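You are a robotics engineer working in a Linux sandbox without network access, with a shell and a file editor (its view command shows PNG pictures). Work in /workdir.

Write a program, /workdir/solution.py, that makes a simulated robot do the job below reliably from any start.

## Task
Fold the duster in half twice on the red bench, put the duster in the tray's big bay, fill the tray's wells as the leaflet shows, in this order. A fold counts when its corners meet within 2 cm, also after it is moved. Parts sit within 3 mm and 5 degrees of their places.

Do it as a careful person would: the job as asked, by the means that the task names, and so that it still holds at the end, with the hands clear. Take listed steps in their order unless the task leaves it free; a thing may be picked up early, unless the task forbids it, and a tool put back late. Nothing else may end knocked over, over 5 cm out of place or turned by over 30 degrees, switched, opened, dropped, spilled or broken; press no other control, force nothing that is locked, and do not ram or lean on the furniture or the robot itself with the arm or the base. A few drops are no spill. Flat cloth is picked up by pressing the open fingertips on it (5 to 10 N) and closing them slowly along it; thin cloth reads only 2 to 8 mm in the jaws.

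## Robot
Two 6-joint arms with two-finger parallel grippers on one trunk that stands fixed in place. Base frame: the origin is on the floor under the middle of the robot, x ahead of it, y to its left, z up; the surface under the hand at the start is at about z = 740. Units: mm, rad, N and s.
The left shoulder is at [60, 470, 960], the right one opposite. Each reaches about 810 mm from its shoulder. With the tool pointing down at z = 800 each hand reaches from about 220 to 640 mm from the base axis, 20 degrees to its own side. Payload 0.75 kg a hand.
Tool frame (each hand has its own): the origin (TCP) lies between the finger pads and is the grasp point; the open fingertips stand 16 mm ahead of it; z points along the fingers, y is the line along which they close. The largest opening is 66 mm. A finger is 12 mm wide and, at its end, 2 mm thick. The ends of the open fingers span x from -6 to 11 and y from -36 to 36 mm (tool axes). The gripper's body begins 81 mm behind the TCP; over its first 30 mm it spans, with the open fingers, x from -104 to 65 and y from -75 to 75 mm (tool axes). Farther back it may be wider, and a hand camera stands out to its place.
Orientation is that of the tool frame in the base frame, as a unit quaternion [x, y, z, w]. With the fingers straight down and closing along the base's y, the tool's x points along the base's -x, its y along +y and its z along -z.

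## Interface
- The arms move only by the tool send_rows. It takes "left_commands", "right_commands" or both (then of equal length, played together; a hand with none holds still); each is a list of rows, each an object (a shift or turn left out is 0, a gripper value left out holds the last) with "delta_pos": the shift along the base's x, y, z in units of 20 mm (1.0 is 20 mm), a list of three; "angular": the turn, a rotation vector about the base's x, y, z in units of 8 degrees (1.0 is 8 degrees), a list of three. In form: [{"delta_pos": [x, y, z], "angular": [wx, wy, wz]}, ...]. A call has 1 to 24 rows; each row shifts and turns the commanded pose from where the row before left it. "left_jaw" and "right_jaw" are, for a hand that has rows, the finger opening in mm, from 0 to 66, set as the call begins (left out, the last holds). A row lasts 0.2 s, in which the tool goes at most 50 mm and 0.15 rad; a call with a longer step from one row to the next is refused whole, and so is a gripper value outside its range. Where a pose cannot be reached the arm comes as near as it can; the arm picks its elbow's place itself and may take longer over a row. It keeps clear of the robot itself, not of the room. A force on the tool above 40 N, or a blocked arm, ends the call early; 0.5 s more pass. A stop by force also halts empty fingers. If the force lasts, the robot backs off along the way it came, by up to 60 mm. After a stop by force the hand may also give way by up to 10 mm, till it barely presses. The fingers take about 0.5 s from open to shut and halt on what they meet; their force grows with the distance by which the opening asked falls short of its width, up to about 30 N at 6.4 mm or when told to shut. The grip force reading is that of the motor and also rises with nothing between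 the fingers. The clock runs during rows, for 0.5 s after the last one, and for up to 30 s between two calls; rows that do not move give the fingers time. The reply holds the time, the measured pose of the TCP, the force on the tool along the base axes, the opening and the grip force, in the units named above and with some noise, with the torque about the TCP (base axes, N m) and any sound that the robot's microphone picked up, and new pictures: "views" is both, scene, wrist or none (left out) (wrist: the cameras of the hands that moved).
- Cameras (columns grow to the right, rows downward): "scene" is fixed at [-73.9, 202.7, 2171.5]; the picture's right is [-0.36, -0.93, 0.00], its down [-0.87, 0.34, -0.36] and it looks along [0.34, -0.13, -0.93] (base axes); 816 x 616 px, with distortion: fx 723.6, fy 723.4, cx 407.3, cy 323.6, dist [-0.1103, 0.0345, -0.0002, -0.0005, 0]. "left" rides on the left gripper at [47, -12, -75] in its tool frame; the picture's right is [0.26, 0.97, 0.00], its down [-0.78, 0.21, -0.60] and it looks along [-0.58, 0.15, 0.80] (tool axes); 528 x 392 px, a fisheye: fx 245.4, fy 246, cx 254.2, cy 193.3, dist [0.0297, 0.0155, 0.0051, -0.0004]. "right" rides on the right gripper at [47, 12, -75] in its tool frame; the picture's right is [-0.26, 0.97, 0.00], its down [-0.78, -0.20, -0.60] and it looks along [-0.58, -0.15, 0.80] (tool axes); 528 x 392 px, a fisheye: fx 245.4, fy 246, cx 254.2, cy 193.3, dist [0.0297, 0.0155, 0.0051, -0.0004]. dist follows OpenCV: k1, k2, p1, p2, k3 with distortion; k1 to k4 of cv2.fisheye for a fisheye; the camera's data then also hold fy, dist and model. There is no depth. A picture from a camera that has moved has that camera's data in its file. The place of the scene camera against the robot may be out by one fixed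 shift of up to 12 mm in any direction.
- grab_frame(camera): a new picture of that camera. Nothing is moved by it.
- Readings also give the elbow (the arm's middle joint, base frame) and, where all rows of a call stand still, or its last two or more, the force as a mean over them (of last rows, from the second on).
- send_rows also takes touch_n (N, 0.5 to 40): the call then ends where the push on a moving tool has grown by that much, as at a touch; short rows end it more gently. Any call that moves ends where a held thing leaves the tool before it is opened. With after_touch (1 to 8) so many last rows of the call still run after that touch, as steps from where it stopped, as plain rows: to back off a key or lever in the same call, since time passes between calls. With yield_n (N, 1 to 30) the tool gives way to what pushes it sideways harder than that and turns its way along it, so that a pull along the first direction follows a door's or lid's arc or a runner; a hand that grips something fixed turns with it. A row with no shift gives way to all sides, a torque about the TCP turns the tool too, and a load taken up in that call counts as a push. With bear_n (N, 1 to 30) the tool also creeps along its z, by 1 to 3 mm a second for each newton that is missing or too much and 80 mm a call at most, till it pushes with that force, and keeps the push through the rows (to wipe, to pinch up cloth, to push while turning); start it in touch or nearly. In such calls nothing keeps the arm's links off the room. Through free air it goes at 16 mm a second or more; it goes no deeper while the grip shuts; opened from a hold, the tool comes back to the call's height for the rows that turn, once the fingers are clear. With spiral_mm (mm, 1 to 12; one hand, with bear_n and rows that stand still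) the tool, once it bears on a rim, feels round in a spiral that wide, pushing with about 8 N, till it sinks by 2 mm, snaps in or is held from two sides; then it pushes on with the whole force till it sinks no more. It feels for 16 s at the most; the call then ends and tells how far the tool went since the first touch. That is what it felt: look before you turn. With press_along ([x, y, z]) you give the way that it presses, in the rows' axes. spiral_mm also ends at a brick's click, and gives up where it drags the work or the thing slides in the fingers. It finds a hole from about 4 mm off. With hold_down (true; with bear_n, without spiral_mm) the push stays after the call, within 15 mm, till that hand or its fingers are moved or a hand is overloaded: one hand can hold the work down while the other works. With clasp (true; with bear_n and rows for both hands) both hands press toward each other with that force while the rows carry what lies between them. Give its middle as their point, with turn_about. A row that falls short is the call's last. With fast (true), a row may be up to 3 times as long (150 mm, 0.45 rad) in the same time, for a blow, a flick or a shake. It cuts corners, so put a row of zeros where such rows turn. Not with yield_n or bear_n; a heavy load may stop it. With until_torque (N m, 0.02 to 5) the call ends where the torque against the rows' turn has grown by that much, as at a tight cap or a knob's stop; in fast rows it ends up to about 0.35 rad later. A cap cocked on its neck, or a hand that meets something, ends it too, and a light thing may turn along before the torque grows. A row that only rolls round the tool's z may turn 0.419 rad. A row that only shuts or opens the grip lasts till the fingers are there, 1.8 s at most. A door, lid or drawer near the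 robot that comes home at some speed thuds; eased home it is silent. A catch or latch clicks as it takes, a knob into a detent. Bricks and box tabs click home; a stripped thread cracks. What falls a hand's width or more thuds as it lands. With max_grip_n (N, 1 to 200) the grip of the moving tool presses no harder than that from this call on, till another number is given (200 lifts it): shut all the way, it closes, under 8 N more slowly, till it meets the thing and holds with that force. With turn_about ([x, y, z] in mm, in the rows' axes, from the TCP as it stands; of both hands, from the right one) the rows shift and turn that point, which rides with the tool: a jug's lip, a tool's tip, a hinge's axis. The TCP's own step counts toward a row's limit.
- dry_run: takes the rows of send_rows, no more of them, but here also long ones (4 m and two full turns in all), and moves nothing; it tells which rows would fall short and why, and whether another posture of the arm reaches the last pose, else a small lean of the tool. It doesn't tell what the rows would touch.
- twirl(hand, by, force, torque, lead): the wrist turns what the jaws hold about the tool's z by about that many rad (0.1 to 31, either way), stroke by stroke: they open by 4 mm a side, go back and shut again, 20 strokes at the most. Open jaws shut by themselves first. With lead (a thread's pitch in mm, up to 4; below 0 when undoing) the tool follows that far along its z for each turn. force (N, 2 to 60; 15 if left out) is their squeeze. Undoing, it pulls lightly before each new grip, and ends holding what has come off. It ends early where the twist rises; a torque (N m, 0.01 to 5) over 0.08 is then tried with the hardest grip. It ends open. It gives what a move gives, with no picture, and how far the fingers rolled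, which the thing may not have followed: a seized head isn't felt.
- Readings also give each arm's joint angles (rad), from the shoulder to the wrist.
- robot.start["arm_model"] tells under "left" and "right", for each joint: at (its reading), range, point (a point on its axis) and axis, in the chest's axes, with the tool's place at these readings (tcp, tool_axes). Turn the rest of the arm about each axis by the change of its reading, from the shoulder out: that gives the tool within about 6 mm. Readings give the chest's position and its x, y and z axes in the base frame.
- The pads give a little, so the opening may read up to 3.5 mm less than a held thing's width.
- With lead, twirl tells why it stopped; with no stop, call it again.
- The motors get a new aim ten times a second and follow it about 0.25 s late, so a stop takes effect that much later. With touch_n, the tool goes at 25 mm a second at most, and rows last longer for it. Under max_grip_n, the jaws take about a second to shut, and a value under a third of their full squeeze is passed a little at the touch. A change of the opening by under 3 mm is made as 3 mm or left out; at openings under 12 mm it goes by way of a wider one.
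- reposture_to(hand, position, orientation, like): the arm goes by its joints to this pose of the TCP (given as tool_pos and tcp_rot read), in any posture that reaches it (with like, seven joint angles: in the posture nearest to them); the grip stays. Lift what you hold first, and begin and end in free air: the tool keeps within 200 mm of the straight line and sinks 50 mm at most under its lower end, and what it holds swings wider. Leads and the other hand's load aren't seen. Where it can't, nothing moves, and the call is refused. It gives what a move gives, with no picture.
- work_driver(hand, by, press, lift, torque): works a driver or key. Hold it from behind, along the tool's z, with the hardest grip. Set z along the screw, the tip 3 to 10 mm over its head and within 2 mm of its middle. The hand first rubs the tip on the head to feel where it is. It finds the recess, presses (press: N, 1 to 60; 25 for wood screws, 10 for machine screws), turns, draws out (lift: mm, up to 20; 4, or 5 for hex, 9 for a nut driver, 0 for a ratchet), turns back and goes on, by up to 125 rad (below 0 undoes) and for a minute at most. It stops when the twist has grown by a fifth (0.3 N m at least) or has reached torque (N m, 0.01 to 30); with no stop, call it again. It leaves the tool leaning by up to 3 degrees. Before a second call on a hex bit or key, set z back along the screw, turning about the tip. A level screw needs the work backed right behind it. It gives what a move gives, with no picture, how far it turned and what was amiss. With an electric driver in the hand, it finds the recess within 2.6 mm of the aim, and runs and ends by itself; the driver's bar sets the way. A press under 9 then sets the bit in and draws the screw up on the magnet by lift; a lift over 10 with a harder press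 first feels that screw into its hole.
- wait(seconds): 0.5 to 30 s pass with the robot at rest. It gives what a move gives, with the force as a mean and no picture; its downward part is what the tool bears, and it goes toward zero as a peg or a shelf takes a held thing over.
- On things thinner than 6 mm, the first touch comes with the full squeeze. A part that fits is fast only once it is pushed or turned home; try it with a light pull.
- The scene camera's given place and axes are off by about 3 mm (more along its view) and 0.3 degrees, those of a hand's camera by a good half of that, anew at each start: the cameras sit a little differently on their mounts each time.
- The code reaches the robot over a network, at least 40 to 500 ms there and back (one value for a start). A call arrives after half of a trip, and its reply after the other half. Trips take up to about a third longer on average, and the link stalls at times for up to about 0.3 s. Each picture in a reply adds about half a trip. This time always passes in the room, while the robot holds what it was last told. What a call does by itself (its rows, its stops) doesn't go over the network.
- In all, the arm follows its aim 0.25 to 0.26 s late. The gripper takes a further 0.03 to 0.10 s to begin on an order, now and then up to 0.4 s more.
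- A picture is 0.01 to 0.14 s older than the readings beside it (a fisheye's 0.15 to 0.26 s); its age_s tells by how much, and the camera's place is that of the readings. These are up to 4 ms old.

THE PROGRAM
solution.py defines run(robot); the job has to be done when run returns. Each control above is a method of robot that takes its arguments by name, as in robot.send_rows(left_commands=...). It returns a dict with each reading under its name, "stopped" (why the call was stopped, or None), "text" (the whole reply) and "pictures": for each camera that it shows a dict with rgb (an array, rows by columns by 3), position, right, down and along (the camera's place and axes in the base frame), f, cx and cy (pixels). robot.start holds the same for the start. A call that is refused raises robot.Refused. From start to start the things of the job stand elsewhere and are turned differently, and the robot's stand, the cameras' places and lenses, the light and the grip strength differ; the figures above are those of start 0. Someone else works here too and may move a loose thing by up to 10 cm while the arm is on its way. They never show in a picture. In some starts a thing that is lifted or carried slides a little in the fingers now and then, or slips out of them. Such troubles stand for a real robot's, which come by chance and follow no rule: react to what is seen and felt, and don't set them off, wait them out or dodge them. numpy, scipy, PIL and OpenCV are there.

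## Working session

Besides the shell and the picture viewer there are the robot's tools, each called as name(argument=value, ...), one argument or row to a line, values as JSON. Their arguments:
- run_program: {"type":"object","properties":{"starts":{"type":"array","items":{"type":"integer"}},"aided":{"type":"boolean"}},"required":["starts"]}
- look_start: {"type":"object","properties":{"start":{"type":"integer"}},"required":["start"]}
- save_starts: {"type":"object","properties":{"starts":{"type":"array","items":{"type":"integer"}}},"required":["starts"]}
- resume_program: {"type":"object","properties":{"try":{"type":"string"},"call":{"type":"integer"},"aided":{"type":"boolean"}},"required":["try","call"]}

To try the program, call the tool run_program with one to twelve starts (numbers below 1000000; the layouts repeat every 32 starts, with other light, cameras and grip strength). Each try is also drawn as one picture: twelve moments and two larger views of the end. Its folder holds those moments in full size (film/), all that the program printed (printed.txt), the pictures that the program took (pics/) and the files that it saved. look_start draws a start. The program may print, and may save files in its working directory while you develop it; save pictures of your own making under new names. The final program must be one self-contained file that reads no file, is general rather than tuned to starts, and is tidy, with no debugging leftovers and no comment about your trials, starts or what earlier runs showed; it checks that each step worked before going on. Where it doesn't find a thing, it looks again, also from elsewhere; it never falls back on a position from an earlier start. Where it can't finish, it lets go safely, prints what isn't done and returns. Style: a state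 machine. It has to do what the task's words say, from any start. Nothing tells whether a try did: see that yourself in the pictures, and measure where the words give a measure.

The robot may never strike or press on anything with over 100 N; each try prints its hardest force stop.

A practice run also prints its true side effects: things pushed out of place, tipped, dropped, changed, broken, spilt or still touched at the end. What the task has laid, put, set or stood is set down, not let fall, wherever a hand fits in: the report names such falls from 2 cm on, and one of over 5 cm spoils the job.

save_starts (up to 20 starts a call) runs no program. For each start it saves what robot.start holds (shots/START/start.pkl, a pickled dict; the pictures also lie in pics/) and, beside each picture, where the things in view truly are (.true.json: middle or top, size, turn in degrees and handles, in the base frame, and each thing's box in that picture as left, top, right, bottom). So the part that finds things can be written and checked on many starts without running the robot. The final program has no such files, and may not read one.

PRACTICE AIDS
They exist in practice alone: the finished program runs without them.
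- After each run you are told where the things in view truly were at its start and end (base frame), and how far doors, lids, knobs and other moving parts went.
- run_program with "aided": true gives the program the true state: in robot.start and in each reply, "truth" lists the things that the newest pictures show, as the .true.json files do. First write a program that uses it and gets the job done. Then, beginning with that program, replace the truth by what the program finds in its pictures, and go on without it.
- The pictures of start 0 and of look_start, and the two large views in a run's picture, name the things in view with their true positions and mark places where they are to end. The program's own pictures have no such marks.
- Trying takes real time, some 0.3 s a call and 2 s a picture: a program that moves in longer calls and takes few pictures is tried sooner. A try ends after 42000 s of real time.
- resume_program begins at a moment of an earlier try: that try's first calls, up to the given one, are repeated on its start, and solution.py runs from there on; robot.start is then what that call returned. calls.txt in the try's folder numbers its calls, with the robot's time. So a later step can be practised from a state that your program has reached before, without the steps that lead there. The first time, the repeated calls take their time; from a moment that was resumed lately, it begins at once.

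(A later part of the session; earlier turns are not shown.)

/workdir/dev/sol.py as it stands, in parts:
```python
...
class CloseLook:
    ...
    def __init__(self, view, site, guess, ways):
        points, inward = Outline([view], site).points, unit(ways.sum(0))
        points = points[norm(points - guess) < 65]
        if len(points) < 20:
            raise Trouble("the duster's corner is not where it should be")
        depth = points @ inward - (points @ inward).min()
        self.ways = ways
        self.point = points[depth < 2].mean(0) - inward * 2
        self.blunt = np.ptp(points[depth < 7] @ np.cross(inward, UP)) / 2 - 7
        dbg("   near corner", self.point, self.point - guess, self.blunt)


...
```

View /workdir/tmp/a.png

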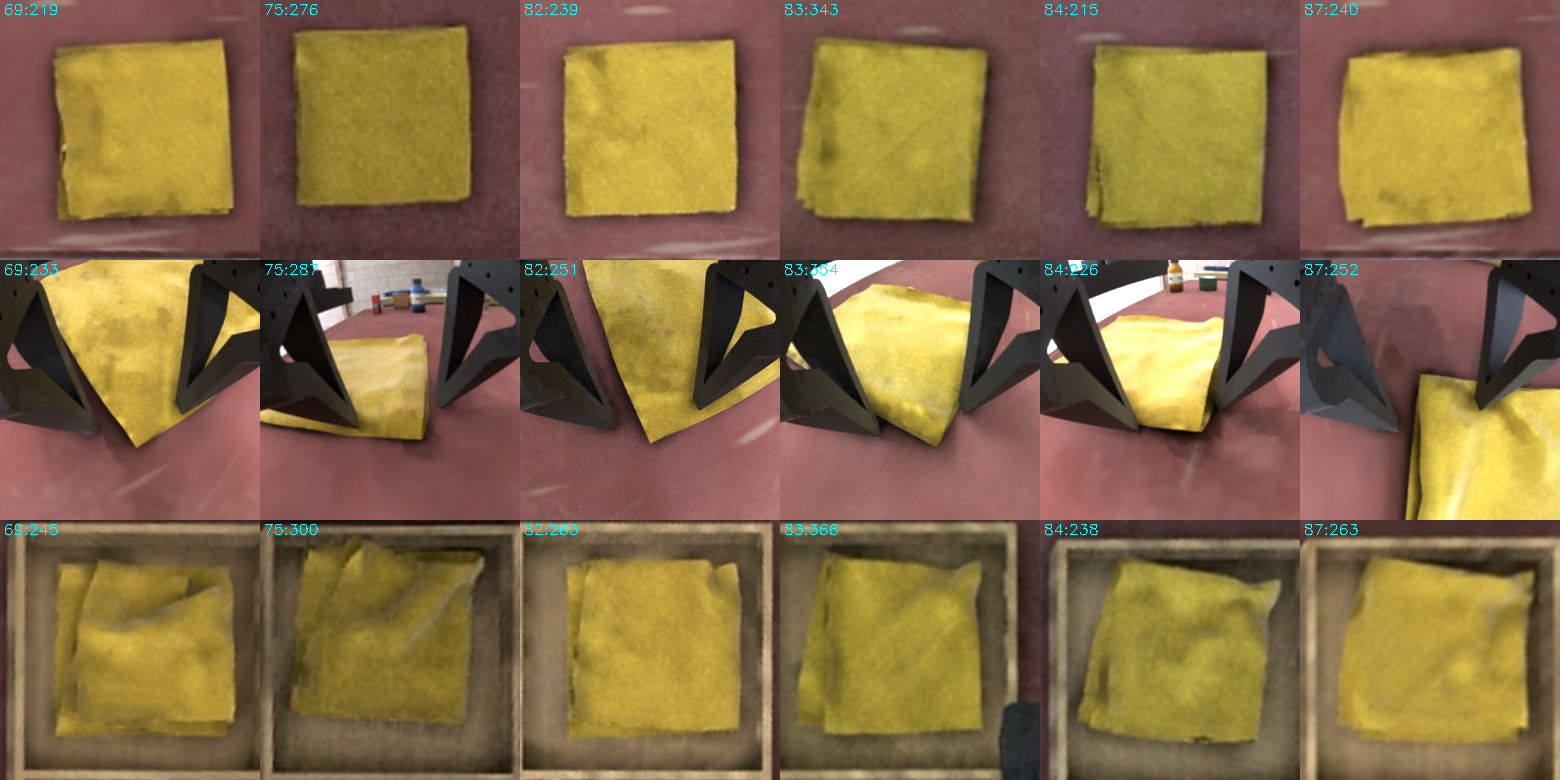

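```bash
cd /workdir/dev && for d in ../runs/054_*; do echo "${d#*start}: $(grep -h -A22 "scoop \[" $d/log.txt | grep "squeeze\|scooped\|near corner" | sed 's/\[array.*//; s/^[^ ]* *//; s/squeeze//; s/near corner//; s/  */ /g' | tr '\n' ' ' | cut -c1-150) $(grep -o '"F2".*"h": [0-9]' $d/log.txt | tail -c 2) $(grep -c 'left the tool' $d/log.txt)"; done; grep -n "scoop \[" ../runs/054_start{77,71,69,80}/log.txt | cut -c1-200
```

```text
69:  [5.0, 2.3] scooped [4.0, 2.3]   [330.7 60.3 742. ] [ 0.9 -2.5 0. ] -0.39  1 0
70:  [5.0, 4.0] scooped [5.0, 2.3]   [318.8 62. 742. ] [ 0.3 -3.3 0. ] 5.51  1 0
71:  [2.2, 2.0] scooped [2.0, 2.0]   [286.3 72.8 742. ] [-24.6 -1.6 0. ] -1.18  4 0
75:  [3.1, 2.2] scooped [2.8, 2.2]   [316.3 77.5 742. ] [0.5 3. 0. ] 1.76  1 0
77:  [9.2, 2.2]  [9.4, 2.2]  [9.5, 2.2] scooped [9.4, 2.2]   [313.6 90. 742. ] [-1.3 13.5 0. ] 4.75  1 0
78:  [4.9, 8.8]  [4.9, 2.6] scooped [2.1, 2.1]   [300.9 71.2 742. ] [-14.3 7.4 0. ] 3.34  1 0
80:  [4.6, 2.0] scooped [2.2, 2.0]   [305.9 84.2 742. ] [-3.2 -6. 0. ] -0.88  4 0
81:  [2.2, 7.8]  [2.2, 8.5]  [2.2, 8.5] scooped [2.2, 8.9]   [301.4 52.3 742. ] [-16.8 -4.6 0. ] 1.73  1 0
82:  [6.1, 3.2]  [6.1, 2.6]  [5.8, 2.6] scooped [5.1, 2.2]   [325.1 80.2 742. ] [ 3.9 14.3 0. ] 6.75  4 0
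83:  [5.9, 5.3]  [5.0, 5.3] scooped [2.2, 4.7]   [304.1 69.1 742. ] [-8.3 8.5 0. ] 1.66  1 0
84:  [2.8, 2.1] scooped [2.8, 2.1]   [308.9 72. 742. ] [-5.6 -3.4 0. ] 7.53  1 0
87:  [8.8, 3.4]  [7.4, 3.4]  [4.7, 3.4] scooped [2.0, 3.4]   [320.1 59.1 742. ] [0.4 1.4 0. ] 2.09  1 0
../runs/054_start77/log.txt:135:[238]    scoop [('l', 0, 35, array([-0.6, -0.4,  2.8]), array([-7., 15., 14.]), ''), ('r', 1, 2, array([-2. , -2.8, -1.4]), array([-2., -2., 11.]), '')]
../runs/054_start71/log.txt:137:[229]    scoop [('l', 1, 35, array([ 0.3, -0.6,  3.8]), array([-6., 15., 13.]), ''), ('r', 1, 2, array([-1.6, -1.4, -0.7]), array([2., 2., 9.]), '')]
../runs/054_start69/log.txt:105:[178]    scoop [('l', -11, 35, array([-1.2, -0.8,  2.6]), array([-8., 14., 12.]), ''), ('r', 2, 2, array([-2.2, -1.5, -2. ]), array([-0.,  1., 15.]), '')]
../runs/054_start80/log.txt:116:[188]    scoop [('l', -3, 35, array([-0.8,  0.9,  3.4]), array([-3., 10., 13.]), ''), ('r', -2, 2, array([-2.1, -0.2, -1.3]), array([ 1.,  2., 15.]), '')]
```

```bash
cd /workdir/dev; wc -l src/*.py; cat build.sh; cat exp31.py; cat ed.py; ls /workdir; ls /workdir/dev
```

```text
    48 src/00_head.py
   143 src/10_geom.py
   265 src/20_arm.py
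    58 src/25_mask.py
   135 src/27_room.py
   239 src/30_world.py
   101 src/35_survey.py
   197 src/40_cloth.py
   251 src/43_pinch.py
   236 src/45_fold.py
   305 src/50_shapes.py
   339 src/55_parts.py
   293 src/60_job.py
  2610 total
#!/bin/bash
# build.sh [experiment.py]  -> dev build ; build.sh final -> clean build
cd /workdir/dev
python3 - "$@" <<'P'
import sys,glob,re
src='\n\n'.join(open(f).read().rstrip('\n')+'\n' for f in sorted(glob.glob('src/*.py')))
open('sol.py','w').write(src+'\ndef dbg(*a):\n    if VERBOSE: print(*a)\nVERBOSE=False\ndef keep(*a): pass\n')
if sys.argv[1:]==['final']:
    src=''.join(l for l in src.splitlines(True) if not re.match(r'\s*(dbg|keep)\(',l))
    open('../solution.py','w').write(src)
elif sys.argv[1:]:
    open('../solution.py','w').write(src+open('devtail.py').read()+''.join(open(f).read() for f in sys.argv[1:])+'\nrun=_wrap(run)\n')
P

class Job3(Job):
    def peek(s,tag,**k):
        g=s.rig;F=s.outline.frame();L=g.left;d=unit(F[2]-F[0])
        for yaw,h,t,a in ((-45,60,0,25),(-70,14,25,-35)):
            p=L.eased(F[0]+along(yaw*DEG)*a+UP*h,yaw*DEG,leaning(yaw*DEG,t*DEG),tip=TIP,most=0)
            if p and room(p,OPEN,s.site.blocks())>5: travel(g,{L:p},jaws={L:OPEN});g.look(L);keep('peek',F)
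        rec(tag,F=F,**k);travel(g,{L:L.rest})
    def smooth(s):
        global WIPE_HEIGHT
        WIPE_HEIGHT=int(RNG.choice([4,1]));rec('F2',h=WIPE_HEIGHT)
        return Job.smooth(s)
    def stow(s):
        if s.tried('stow')==1: s.peek('X',box=np.array(s.outline.box()))
        return Job.stow(s)
    def check_bay(s):
        r=Job.check_bay(s);rec('near');return r
    def read_duster(s): return 'done' if s.rig.robot.tt>800 else Job.read_duster(s)
    def next_part(s): return 'done' if s.rig.robot.tt>1400 else Job.next_part(s)
def run(robot):
    global RNG
    RNG=np.random.default_rng(int(abs(robot.start['left_tool_pos'][0])*1000+robot.start['right_tool_pos'][2]*10))
    Job3(robot).work()
def sub(f,*pairs):
    s=open(f).read()
    for a,b in zip(pairs[::2],pairs[1::2]):
        assert a in s,(f,a);s=s.replace(a,b)
    open(f,'w').write(s)
def cut(f,a,b,new):
    s=open(f).read();i=s.index(a);j=s.index(b,i) if b else len(s)
    open(f,'w').write(s[:i]+new+s[j:])
dev
pics
runs
shots
solution.py
start0
tmp
a1.py
a2.py
build.sh
cal.py
cl.py
common.py
cs.py
devtail.py
e1.py
e2.py
ed.py
exp1.py
exp10.py
exp11.py
exp12.py
exp13.py
exp14.py
exp15.py
exp16.py
exp17.py
exp18.py
exp19.py
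exp2.py
exp20.py
exp21.py
exp22.py
exp23.py
exp24.py
exp25.py
exp26.py
exp27.py
exp28.py
exp29.py
exp3.py
exp30.py
exp31.py
exp4.py
exp5.py
exp6.py
exp7.py
exp8.py
exp9.py
fake.py
fing.py
fit.py
fit2.py
fit3.py
g.npy
h1.py
j1.py
kin.py
lane.py
lf.py
lg.py
lib.py
lint.py
m1.py
mkcal.py
p1.py
p2.py
p3.py
p4.py
p5.py
p6.py
p7.py
p8.py
p9.py
poses.pkl
q1.py
q2.py
q3.py
q4.py
q5.py
q6.py
q7.py
r1.py
r10.py
r2.py
r3.py
r4.py
r5.py
r8.py
r9.py
show.sh
sol.py
src
src_v1
src_v2
src_v3
src_v4
src_v5
src_v6
src_v7
st.py
t1.py
t2.py
t3.py
t4.py
t5.py
t6.py
t7.py
t8.py
v1.py
v2.py
v3.py
v4.py
v5.py
v6.py
v7.py
v8.py
v9.py
```

```bash
cd /workdir/dev; cat src/00_head.py src/27_room.py src/35_survey.py src/60_job.py
```

```text
"""Pack the wood care kit: spread and fold the duster, stow it, then fill the tray's wells.

Lengths are in mm and angles in rad. Places are given in the base frame; each arm is
calibrated against the bench and the tray, so that its true pose is known.
"""
import collections
import copy
import itertools
from dataclasses import dataclass

import cv2
import numpy as np
from scipy import ndimage
from scipy.optimize import least_squares
from scipy.spatial.transform import Rotation

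BENCH_Z = 740.0
BENCH_SIZE = (700.0, 1300.0)
TRAY_SIZE = (356.0, 232.0)
TRAY_RIM_Z = BENCH_Z + 32
TRAY_PLATE_Z = BENCH_Z + 24
TRAY_FLOOR_Z = BENCH_Z + 8
WELL_DEPTH = TRAY_PLATE_Z - TRAY_FLOOR_Z
BIG_BAY = (63.0, 0.0, 214.0, 216.0)     # middle and size in the tray's frame
WELL_BAY = (-111.0, 0.0, 118.0, 216.0)

# The leaflet's plan in the order of its steps: middle and size of each part's well.
WELLS = {
    "beeswax tin": (-80.0, 0.0, 50.0),
    "soap bottle": (-80.0, -68.0, 38.0),
    "oil bottle": (-80.0, 68.0, 38.0),
    "cork rubber": (-145.0, -66.0, 32.0, 48.0),
    "cream filler stick": (-145.0, -6.0, 20.0, 20.0),
    "red filler stick": (-145.0, 37.0, 20.0, 20.0),
    "black filler stick": (-145.0, 80.0, 20.0, 20.0),
}

HANDS = ("left", "right")
LEFT_SHOULDER = np.array([60.0, 470.0])
OPEN = 66.0
TIP = 16.0
UP = np.array([0.0, 0.0, 1.0])
DOWN = np.diag([-1.0, 1.0, -1.0])
DEG = np.pi / 180


class Trouble(Exception):
    """A step could not be carried out."""
# ---------------------------------------------------------------- room for the hands

@dataclass
class Block:
    """An upright obstacle: its place (x, y, yaw), its diameter or two sides, its top, and the
    middle and size of a hollow in it."""
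    place: tuple
    size: tuple
    top: float
    hollow: tuple = None

    def distance(self, points):
        points = to_local(self.place, points)
        beyond = np.maximum(outside_by(points, 0, 0, *self.size), points[..., 2] - self.top)
        return np.maximum(beyond, -outside_by(points, *self.hollow)) if self.hollow else beyond


SHOULDER_BEAM = Block((60, 0, 0), (244, 1200), 865)
TRAVEL_Z = BENCH_Z + 160


def lattice(*spans, step):
    return box_corners(*(np.linspace(a, b, 2 + int((b - a) / step)) for a, b in spans))


# The hand behind the fingers in tool axes: rail, camera, bracket and wrist.
HAND_BOXES = np.array([((-35, 35), (-76, 76), (-110, -68)), ((35, 66), (-30, 30), (-110, -70)),
                       ((-133, -35), (-28, 28), (-145, -85)), ((-38, 38), (-38, 38), (-235, -110))])
FOREARM_RADIUS = 45.0
HAND_BODY = np.concatenate([lattice(*box, step=28) for box in HAND_BOXES])
FINGER_BODY = np.concatenate([(piece[:, None] + piece[None])[np.triu_indices(len(piece))] / 2
                              for piece in FINGER])


def hand_points(pose, gap):
    finger = FINGER_BODY + [0, gap / 2, 0]
    return pose[0] + np.r_[HAND_BODY, finger, finger * [1, -1, 1]] @ pose[1].T


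def room(pose, gap, blocks):
    """How far the hand keeps from the blocks, and its body from the bench."""
    points = hand_points(pose, gap)
    return min(points[:len(HAND_BODY), 2].min() - BENCH_Z - 5,
               SHOULDER_BEAM.distance(points).min() - 12,
               *(block.distance(points).min() for block in blocks))


def apart(poses, gap):
    """The distance between the two hands and forearms in these poses (arm -> pose)."""
    def forearm(arm):
        return arm.chain(arm.solve(*poses[arm]))[:2]

    distances = []
    for arm, other in itertools.permutations(poses):
        points = hand_points(poses[other], gap)
        own = (points - poses[arm][0]) @ poses[arm][1]
        beyond = np.maximum(HAND_BOXES[..., 0] - own[:, None], own[:, None] - HAND_BOXES[..., 1])
        distances += [(norm(np.maximum(beyond, 0)) + np.minimum(beyond.max(-1), 0)).min(),
                      segment_distance(points, *forearm(arm)).min() - FOREARM_RADIUS,
                      segment_distance(np.linspace(*forearm(other), 12), *forearm(arm)).min()
                      - 2 * FOREARM_RADIUS]
    return min(distances)


def pitched(p, yaw, pitch, tip=0.0):
    """The pose with level jaws, leaning along yaw, whose point tip mm ahead of the TCP is at p."""
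    axes = attitude(yaw, leaning(yaw, pitch))
    return np.asarray(p, float) - axes[:, 2] * tip, axes


def shifted(pose, by):
    return pose[0] + by, pose[1]


def both_shifted(poses, by):
    return {arm: shifted(pose, by) for arm, pose in poses.items()}


def best_pose(arm, p, cost, gap, blocks, tip=0.0, margin=8.0, yaws=np.arange(-180, 180, 7.5) * DEG,
              also=lambda pose: True):
    """The pose with level jaws at p of the least cost(yaw, pitch) that has reach and room."""
    choices = itertools.product(yaws, np.arange(-50, 51, 5) * DEG)
    for price, yaw, pitch in sorted((cost(*choice), *choice) for choice in choices):
        if price == np.inf:
            break
        pose = pitched(p, yaw, pitch, tip)
        if (arm.stretch(*pose) < 595 and room(pose, gap, blocks) > margin and arm.reaches(*pose)
                and also(pose)):
            return pose
    return None


def pair_poses(tips, yaws, before, blocks):
    """Poses of both hands with their fingertips at tips: as near to upright, to their yaws and
    to the poses before as reach and room allow."""
    arms = list(tips)
    yaws = {arm: arm.bearing(tips[arm]) + np.clip(wrap(yaws[arm] - arm.bearing(tips[arm])), -2.6, 2.6)
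            for arm in arms}
    weights = np.tile([1.3, 1.3, 1.2], 2)
    last = np.concatenate([tilt_of(before[arm][1]) for arm in arms])
    away = np.concatenate([leaning(heading(along(arm.bearing(tips[arm])) + unit(tips[other] - tips[arm])), 0.7)
                           for arm, other in itertools.permutations(arms)])

    def poses(values):
        axes = {arm: attitude(yaws[arm] + swing, (x, y, 0))
                for arm, (x, y, swing) in zip(arms, values.reshape(2, 3))}
        return {arm: (tips[arm] - axes[arm][:, 2] * TIP, axes[arm]) for arm in arms}

    def shortfalls(values):
        pair = poses(values)
        return np.maximum([26 - apart(pair, 22)] + [
            short for arm, pose in pair.items() for short in (
                11 - room(pose, 22, blocks), 12 - 150 * arm.slack(*pose), arm.stretch(*pose) - 588)], 0)

    for first in (last, away):
        values = least_squares(lambda v: np.r_[weights * v, 0.5 * (v - last), 0.4 * shortfalls(v)],
                               first + 0.01, diff_step=1e-4, xtol=3e-3, ftol=1e-3, max_nfev=30).x
        if shortfalls(values).max() < 7:
            return poses(values)
    raise Trouble("the hands have no room to hold the duster there")


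def aloft(arm, pose, z=TRAVEL_Z):
    """The pose raised to at least this height, drawn in toward the shoulder if it has to be."""
    p = at_height(pose[0], max(pose[0][2], z))
    for back in range(0, 90, 10):
        if arm.slack(p - along(arm.bearing(p)) * back, pose[1]) > -0.02:
            return p - along(arm.bearing(p)) * back, pose[1]
    return p, pose[1]


def travel(rig, poses, jaws=None, speed=220.0, **options):
    """Take hands to their poses (arm -> pose) over the top of what stands on the bench."""
    return rig.move({arm: [aloft(arm, arm.aim), aloft(arm, pose), pose]
                     for arm, pose in poses.items()}, speed, jaws, rest=2, **options)
class Site:
    """Where the bench, the tray and the parts are."""

    def __init__(self, bench, tray):
        self.bench, self.tray = bench, tray
        self.parts = {}
        self.filled = []

    def with_tray(self, place):
        site = copy.copy(self)
        site.tray = place
        return site

    def on_bench(self, x, y, z=BENCH_Z):
        return to_world(self.bench, (x, y, z))

    def on_tray(self, x, y, z=TRAY_PLATE_Z):
        return to_world(self.tray, (x, y, z))

    @property
    def front(self):
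        """The x of the bench's near edge."""
        return self.on_bench(-BENCH_SIZE[0] / 2, -self.bench[1])[0]

    @property
    def lane(self):
        """The y at which the duster is worked on: beside the tray, where both hands reach."""
        return max(45.0, to_world(self.tray, TRAY_OUTER_EDGES[:, 0])[:, 1].max() + DUSTER / 2 + 20)

    @property
    def hem(self):
        """The x at which the duster's near hem is laid: on the bench and clear of the robot."""
        return max(self.front + 25, 312.0)

    @property
    def strip_y(self):
        """Where the once folded duster is laid for both hands to reach its right end."""
        return 200 - 0.4 * self.hem

    def floor(self, p):
        """The height of the surface under a place."""
        p = to_local(self.tray, p)
        if outside_by(p, *BIG_BAY) < 0:
            return TRAY_FLOOR_Z
        return TRAY_PLATE_Z if outside_by(p, 0, 0, *TRAY_SIZE) < 0 else BENCH_Z

    def fixtures(self):
        """The tray, and the space behind it, where the leaflet slopes back."""
        return [Block(self.tray, TRAY_SIZE, TRAY_RIM_Z, BIG_BAY)] + [
            Block((*self.on_tray(420 + back, 0)[:2], self.tray[2]), (400, 660), BENCH_Z + top)
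            for back, top in ((0, 100), (25, 190), (50, 285))]

    def blocks(self, but=None):
        return self.fixtures() + [part.block() for name, part in self.parts.items() if name != but]


def take_views(rig, poses):
    poses = {arm: [pose] for arm, pose in poses.items() if pose is not None}
    if poses:
        rig.move(poses, speed=220, rest=2)
    return [(arm, rig.look(arm)) for arm in poses]


def calibration_tour(rig, site):
    """Pairs of poses, spread over where the hands will work, that face the landmarks."""
    wells, bay = site.on_tray(-110, 0), site.on_tray(30, 0)
    near_left, far_left = site.on_bench(-300, 600), site.on_bench(300, 600)
    middle = site.on_bench(-330, 0)
    left = [((-250, 130, 930), wells), ((-120, 200, 1010), wells), ((-240, 420, 920), near_left),
            ((-80, 480, 920), near_left), ((60, 440, 930), far_left), ((-40, 260, 900), middle),
            ((-290, 300, 900), middle), ((-300, 560, 900), far_left), ((0, 300, 900), far_left)]
    right = [((-150, -110, 880), wells), ((-40, -100, 880), wells), ((-170, 0, 840), wells),
             ((-130, 90, 850), wells), ((-160, 230, 890), wells), ((-30, 250, 900), wells),
             ((20, 60, 870), wells), ((-190, 60, 960), bay), ((-140, 340, 920), bay)]
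    for (a, a_target), (b, b_target) in zip(left, right):
        yield {rig.left: rig.left.gazing(site.on_bench(*a), a_target),
               rig.right: rig.right.gazing(site.on_tray(*b), b_target)}


def survey(rig):
    """Find the bench and the tray and calibrate the arms against them."""
    views = []
    for rounds in ([(370, 270, -45), (340, 440, 20)], [(440, 230, 0), (300, 350, -80)]):
        for x, y, yaw in rounds:
            views += take_views(rig, {arm: arm.eased(np.array([x, arm.side * y, 1040.0]),
                                                     arm.side * yaw * DEG) for arm in rig.arms})
        views += take_views(rig, {arm: arm.rest for arm in rig.arms})
        scene = rig.overview()
        seen = [scene, scene] + [view for _, view in views]
        site = Site(find_bench(seen), find_tray(seen))
        dbg("coarse", site.bench, site.tray)
        if site.bench is None or site.tray is None:
            continue
        for poses in calibration_tour(rig, site):
            views += take_views(rig, poses)
        site.bench, site.tray, misses = calibrate(rig, scene, views, site.bench, site.tray)
        dbg("fine", site.bench, site.tray, misses * 10, rig.scene_error, rig.left.error, rig.right.error)
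        keep("calib", site.bench, site.tray, rig.scene_error, rig.left.error, rig.right.error)
        if np.percentile(misses, 75) < 0.6:
            return site, [arm.locate(view) for arm, view in views]
    raise Trouble("the bench and the tray were not found")
# ---------------------------------------------------------------- keeping track

def look_round(rig, site, turned):
    """Views of the whole bench; turned asks for other viewpoints than the usual ones."""
    views = []
    for x, y, yaw in ((360, 200, -25), (480, 300, 0), (330, 470, 10)):
        poses = {arm: arm.eased(np.array([x + 40 * turned, arm.side * y, 980.0 - 40 * turned]),
                                arm.side * (yaw - 50 * turned) * DEG) for arm in rig.arms}
        travel(rig, poses, jaws=dict.fromkeys(poses, OPEN))
        views += [rig.look(arm) for arm in rig.arms]
    travel(rig, {arm: arm.rest for arm in rig.arms})
    return views + [rig.overview()]


def view_wells(rig, site, y):
    """A view of the wells from this y of the tray, by which the tray's place is measured anew.
    If the tray is not there, it is searched for."""
    pose = rig.right.gazing(site.on_tray(-170, y, 900), site.on_tray(-110, 0), below=8 * DEG)
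    if pose:
        travel(rig, {rig.right: pose}, jaws={rig.right: OPEN})
    view = rig.look(rig.right)
    try:
        measure_tray(site, view, [])
    except Trouble:
        place = find_tray(look_round(rig, site, turned=False))
        site.tray = site.tray if place is None else place
        raise
    return view


def bench_spots(site, ys):
    return Grid((site.front + 55, 760), ys, 20).points(BENCH_Z).reshape(-1, 3)


def in_the_way(site, outline, point, margin=0.0):
    """Whether a part that stands here could be swept by the duster or the hands that hold it."""
    x, y = point[:2] - margin
    return (x < site.hem + 345 and y < site.lane + 260
            or x < site.hem + 200 and y < site.strip_y + DUSTER / 2 + 80
            or norm((outline.points - point)[:, :2]).min() < 80 + margin)


def side_spots(site, outline, part):
    """Places to the left of the duster's way for a part; those that are packed last go farthest."""
    wish = part.foot[0], 340 if part.shape.round else 470
    return sorted((spot for spot in bench_spots(site, (100, site.bench[1] + 605))
                   if not in_the_way(site, outline, spot, 15) and 250 < norm(spot[:2] - LEFT_SHOULDER) < 660),
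                  key=lambda spot: norm(spot[:2] - wish))


def middle_spots(rig, site):
    """Places where the right hand can take a part upright, the best for both hands first."""
    return sorted((spot for spot in bench_spots(site, (-240, 60)) if rig.right.slack(spot + UP * 55, DOWN) > 0.08),
                  key=lambda spot: norm(spot[:2] - [370, -20]))


def free_hands(rig, site):
    """Set down whatever the hands hold, and draw them back."""
    for arm in rig.arms:
        if arm.held and arm.gap > 10:
            try:
                stand_part(rig, site, arm, sorted(bench_spots(site, (-200, 500)), key=lambda spot: norm(spot - arm.p)))
            except Trouble:
                if arm.held:
                    rig.move({arm: [(at_height(arm.p, BENCH_Z + 25), arm.axes)]}, speed=25, touch_n=12)
                    let_go(rig, arm, arm.held.carried(arm.aim), 14)
        arm.held = None
    put_down_duster(rig, site)


# ---------------------------------------------------------------- the state machine

class Job:
    """Each state is a method that does one step, checks it and names the next state."""

    # state: how often it may be tried (for each part), and the state that follows a Trouble
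    STATES = {
        "survey": (2, "survey"),
        "find_parts": (10, "find_parts"),
        "read_duster": (60, "read_duster"),
        "clear_lane": (5, "find_parts"),
        "shake_out": (18, "read_duster"),
        "spread": (18, "read_duster"),
        "fold_once": (18, "read_duster"),
        "check_strip": (18, "read_duster"),
        "fold_again": (12, "read_duster"),
        "smooth": (12, "check_packet"),
        "check_packet": (12, "read_duster"),
        "stow": (6, "check_bay"),
        "check_bay": (8, "read_duster"),
        "next_part": (30, "next_part"),
        "hand_over": (8, "find_parts"),
        "seat": (6, "check_wells"),
        "check_wells": (8, "check_wells"),
    }

    def __init__(self, robot):
        self.rig = Rig(robot)
        self.site = None
        self.views = []
        self.outline = None
        self.name = None        # the part in hand
        self.setbacks = 0       # since the duster was last shaken out or folded
        self.balked = False     # whether a fold has been tried on it as it lies
        self.stowed = False
        self.tries = collections.Counter()

    def tried(self, state):
        return self.tries[state, self.name]

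    def urgency(self, part):
        """The order in which parts are cleared away: those that have given trouble come last."""
        return self.tries["clear_lane", part.name], part.shape.round, -part.foot[1]

    def closed_corner(self):
        """The corner of the twice folded duster in which its creases meet."""
        return max(self.outline.corners(), key=lambda corner: corner.point @ [1, -1, 0])

    def survey(self):
        self.site, self.views = survey(self.rig)
        return "find_parts"

    def find_parts(self):
        site = self.site
        wanted = [name for name in WELLS if name not in site.filled]
        for turned in (False, True):
            views, self.views = self.views or look_round(self.rig, site, turned), []
            for name in wanted:
                last = site.parts.pop(name, None)
                part = find_part(name, views, site, near=last and last.middle)
                if part:
                    site.parts[name] = part
            wanted = [name for name in wanted if name not in site.parts]
            if not wanted:
                break
        self.name = None
        return "next_part" if self.stowed else "read_duster"

    def read_duster(self):
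        self.outline = see_duster(self.rig, self.site)
        return self.duster_step()

    def duster_step(self):
        site = self.site
        self.name = next((part.name for part in sorted(site.parts.values(), key=self.urgency)
                          if in_the_way(site, self.outline, part.middle)
                          and plan_grasp(self.rig.left, site, part, to_seat=False)), None)
        if self.name:
            return "clear_lane"
        if self.setbacks > 5:
            return "shake_out"
        return "fold_once" if is_spread(self.outline) and not self.balked else "spread"

    def clear_lane(self):
        rig, site = self.rig, self.site
        take_part(rig, site, rig.left, self.name, to_seat=False)
        stand_part(rig, site, rig.left, side_spots(site, self.outline, site.parts[self.name]))
        state = self.duster_step()
        return state if state == "clear_lane" else "read_duster"

    def spread(self):
        self.setbacks, self.balked = self.setbacks + 1, False
        hold = take_side(self.rig, self.site, self.outline, self.tried("spread") - 1)
        if not hold:
            return "shake_out"
        lay_flat(hold)
        return "read_duster"

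    def shake_out(self):
        self.setbacks, self.balked = 0, False
        lay_flat(shake_out(self.rig, self.site, self.outline, self.tried("shake_out") - 1))
        return "read_duster"

    def fold_once(self):
        self.setbacks, self.balked = self.setbacks + 1, True
        corners = see_near_corners(self.rig, self.site, self.outline)
        if not are_sharp(corners):
            return "spread"
        fold_once(self.rig, self.site, corners)
        self.setbacks = 0
        return "check_strip"

    def check_strip(self):
        self.outline = see_duster(self.rig, self.site)
        return "fold_again" if is_folded(self.outline, 1) else self.duster_step()

    def fold_again(self):
        corners = see_near_corners(self.rig, self.site, self.outline)
        if not are_sharp(corners, 12):
            return "spread"
        fold_again(self.rig, self.site, corners)
        return "smooth"

    def smooth(self):
        self.outline = see_duster(self.rig, self.site)
        if not is_folded(self.outline, 2):
            return self.duster_step()
        frame = self.outline.frame()
        way = unit(frame[0] - frame[1] + frame[3] - frame[2])
        for ahead in (115, 27):
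            smooth(self.rig, self.site, frame[0] + np.cross(way, UP) * ahead, way)
            keep("rec", "W%d" % (ahead < 50), dict(x=self.rig.look(self.rig.left) and 0))
        return "check_packet"

    def check_packet(self):
        self.outline = see_duster(self.rig, self.site)
        return "stow" if is_folded(self.outline, 2) else self.duster_step()

    def stow(self):
        rig, site = self.rig, self.site
        view_wells(rig, site, 150)
        stow(rig, site, self.closed_corner())
        return "check_bay"

    def check_bay(self):
        site = self.site
        self.outline = see_duster(self.rig, site, site.on_tray(*BIG_BAY[:2]), TRAY_FLOOR_Z + 6)
        beyond = outside_by(to_local(site.tray, self.outline.points), *BIG_BAY).max()
        dbg("bay", beyond)
        if max(self.outline.box()) > DUSTER / 2 + 45:
            return "read_duster"
        self.stowed = beyond < 8
        return "next_part" if self.stowed else "stow"

    def next_part(self):
        site = self.site
        self.name = next((name for name in WELLS if name not in site.filled), None)
        if self.name is None:
            return "check_wells"
        if self.name not in site.parts:
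            return "find_parts"
        part = site.parts[self.name]
        ready = part.lean < 10 * DEG and plan_grasp(self.rig.right, site, part, to_seat=True)
        return "seat" if ready else "hand_over"

    def hand_over(self):
        """Stand the part where the right hand, which alone reaches the wells, can take it upright."""
        rig, site = self.rig, self.site
        part = site.parts[self.name]
        arms = sorted(rig.arms, key=lambda arm: -arm.side * part.middle[1])
        arm = next((arm for arm in arms if plan_grasp(arm, site, part, to_seat=False)), arms[0])
        travel(rig, {rig.other(arm): rig.other(arm).rest})
        take_part(rig, site, arm, self.name, to_seat=False)
        stand_part(rig, site, arm, middle_spots(rig, site))
        return "next_part"

    def seat(self):
        rig, site = self.rig, self.site
        travel(rig, {rig.left: rig.left.rest})
        take_part(rig, site, rig.right, self.name, to_seat=True)
        seat_part(rig, site, rig.right)
        view = rig.look(rig.right)
        measure_tray(site, view, [])
        return "next_part" if sits_in_well(site, self.name, [view]) else "check_wells"

    def check_wells(self):
        site = self.site
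        views = [view_wells(self.rig, site, y) for y in (150, -110)]
        site.filled = [name for name in WELLS if sits_in_well(site, name, views)]
        return "done" if len(site.filled) == len(WELLS) else "find_parts"

    def undone(self):
        filled = self.site.filled if self.site else []
        return (([] if self.stowed else ["the duster is not folded and in the big bay"])
                + [f"the {name} is not in its well" for name in WELLS if name not in filled])

    def make_safe(self):
        try:
            if self.site:
                free_hands(self.rig, self.site)
        except (Trouble, self.rig.robot.Refused) as trouble:
            print(f"freeing the hands: {trouble}")

    def work(self):
        state = "survey"
        while state != "done":
            limit, fallback = self.STATES[state]
            self.tries[state, self.name] += 1
            if self.tried(state) > limit:
                break
            keep("state", state, self.name)
            try:
                state = getattr(self, state)()
            except (Trouble, self.rig.robot.Refused) as trouble:
                print(f"{state}: {trouble}")
                self.make_safe()
                state = fallback
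        self.make_safe()
        print("Not done: " + "; ".join(self.undone()) if self.undone() else "The kit is packed.")


def run(robot):
    Job(robot).work()
```

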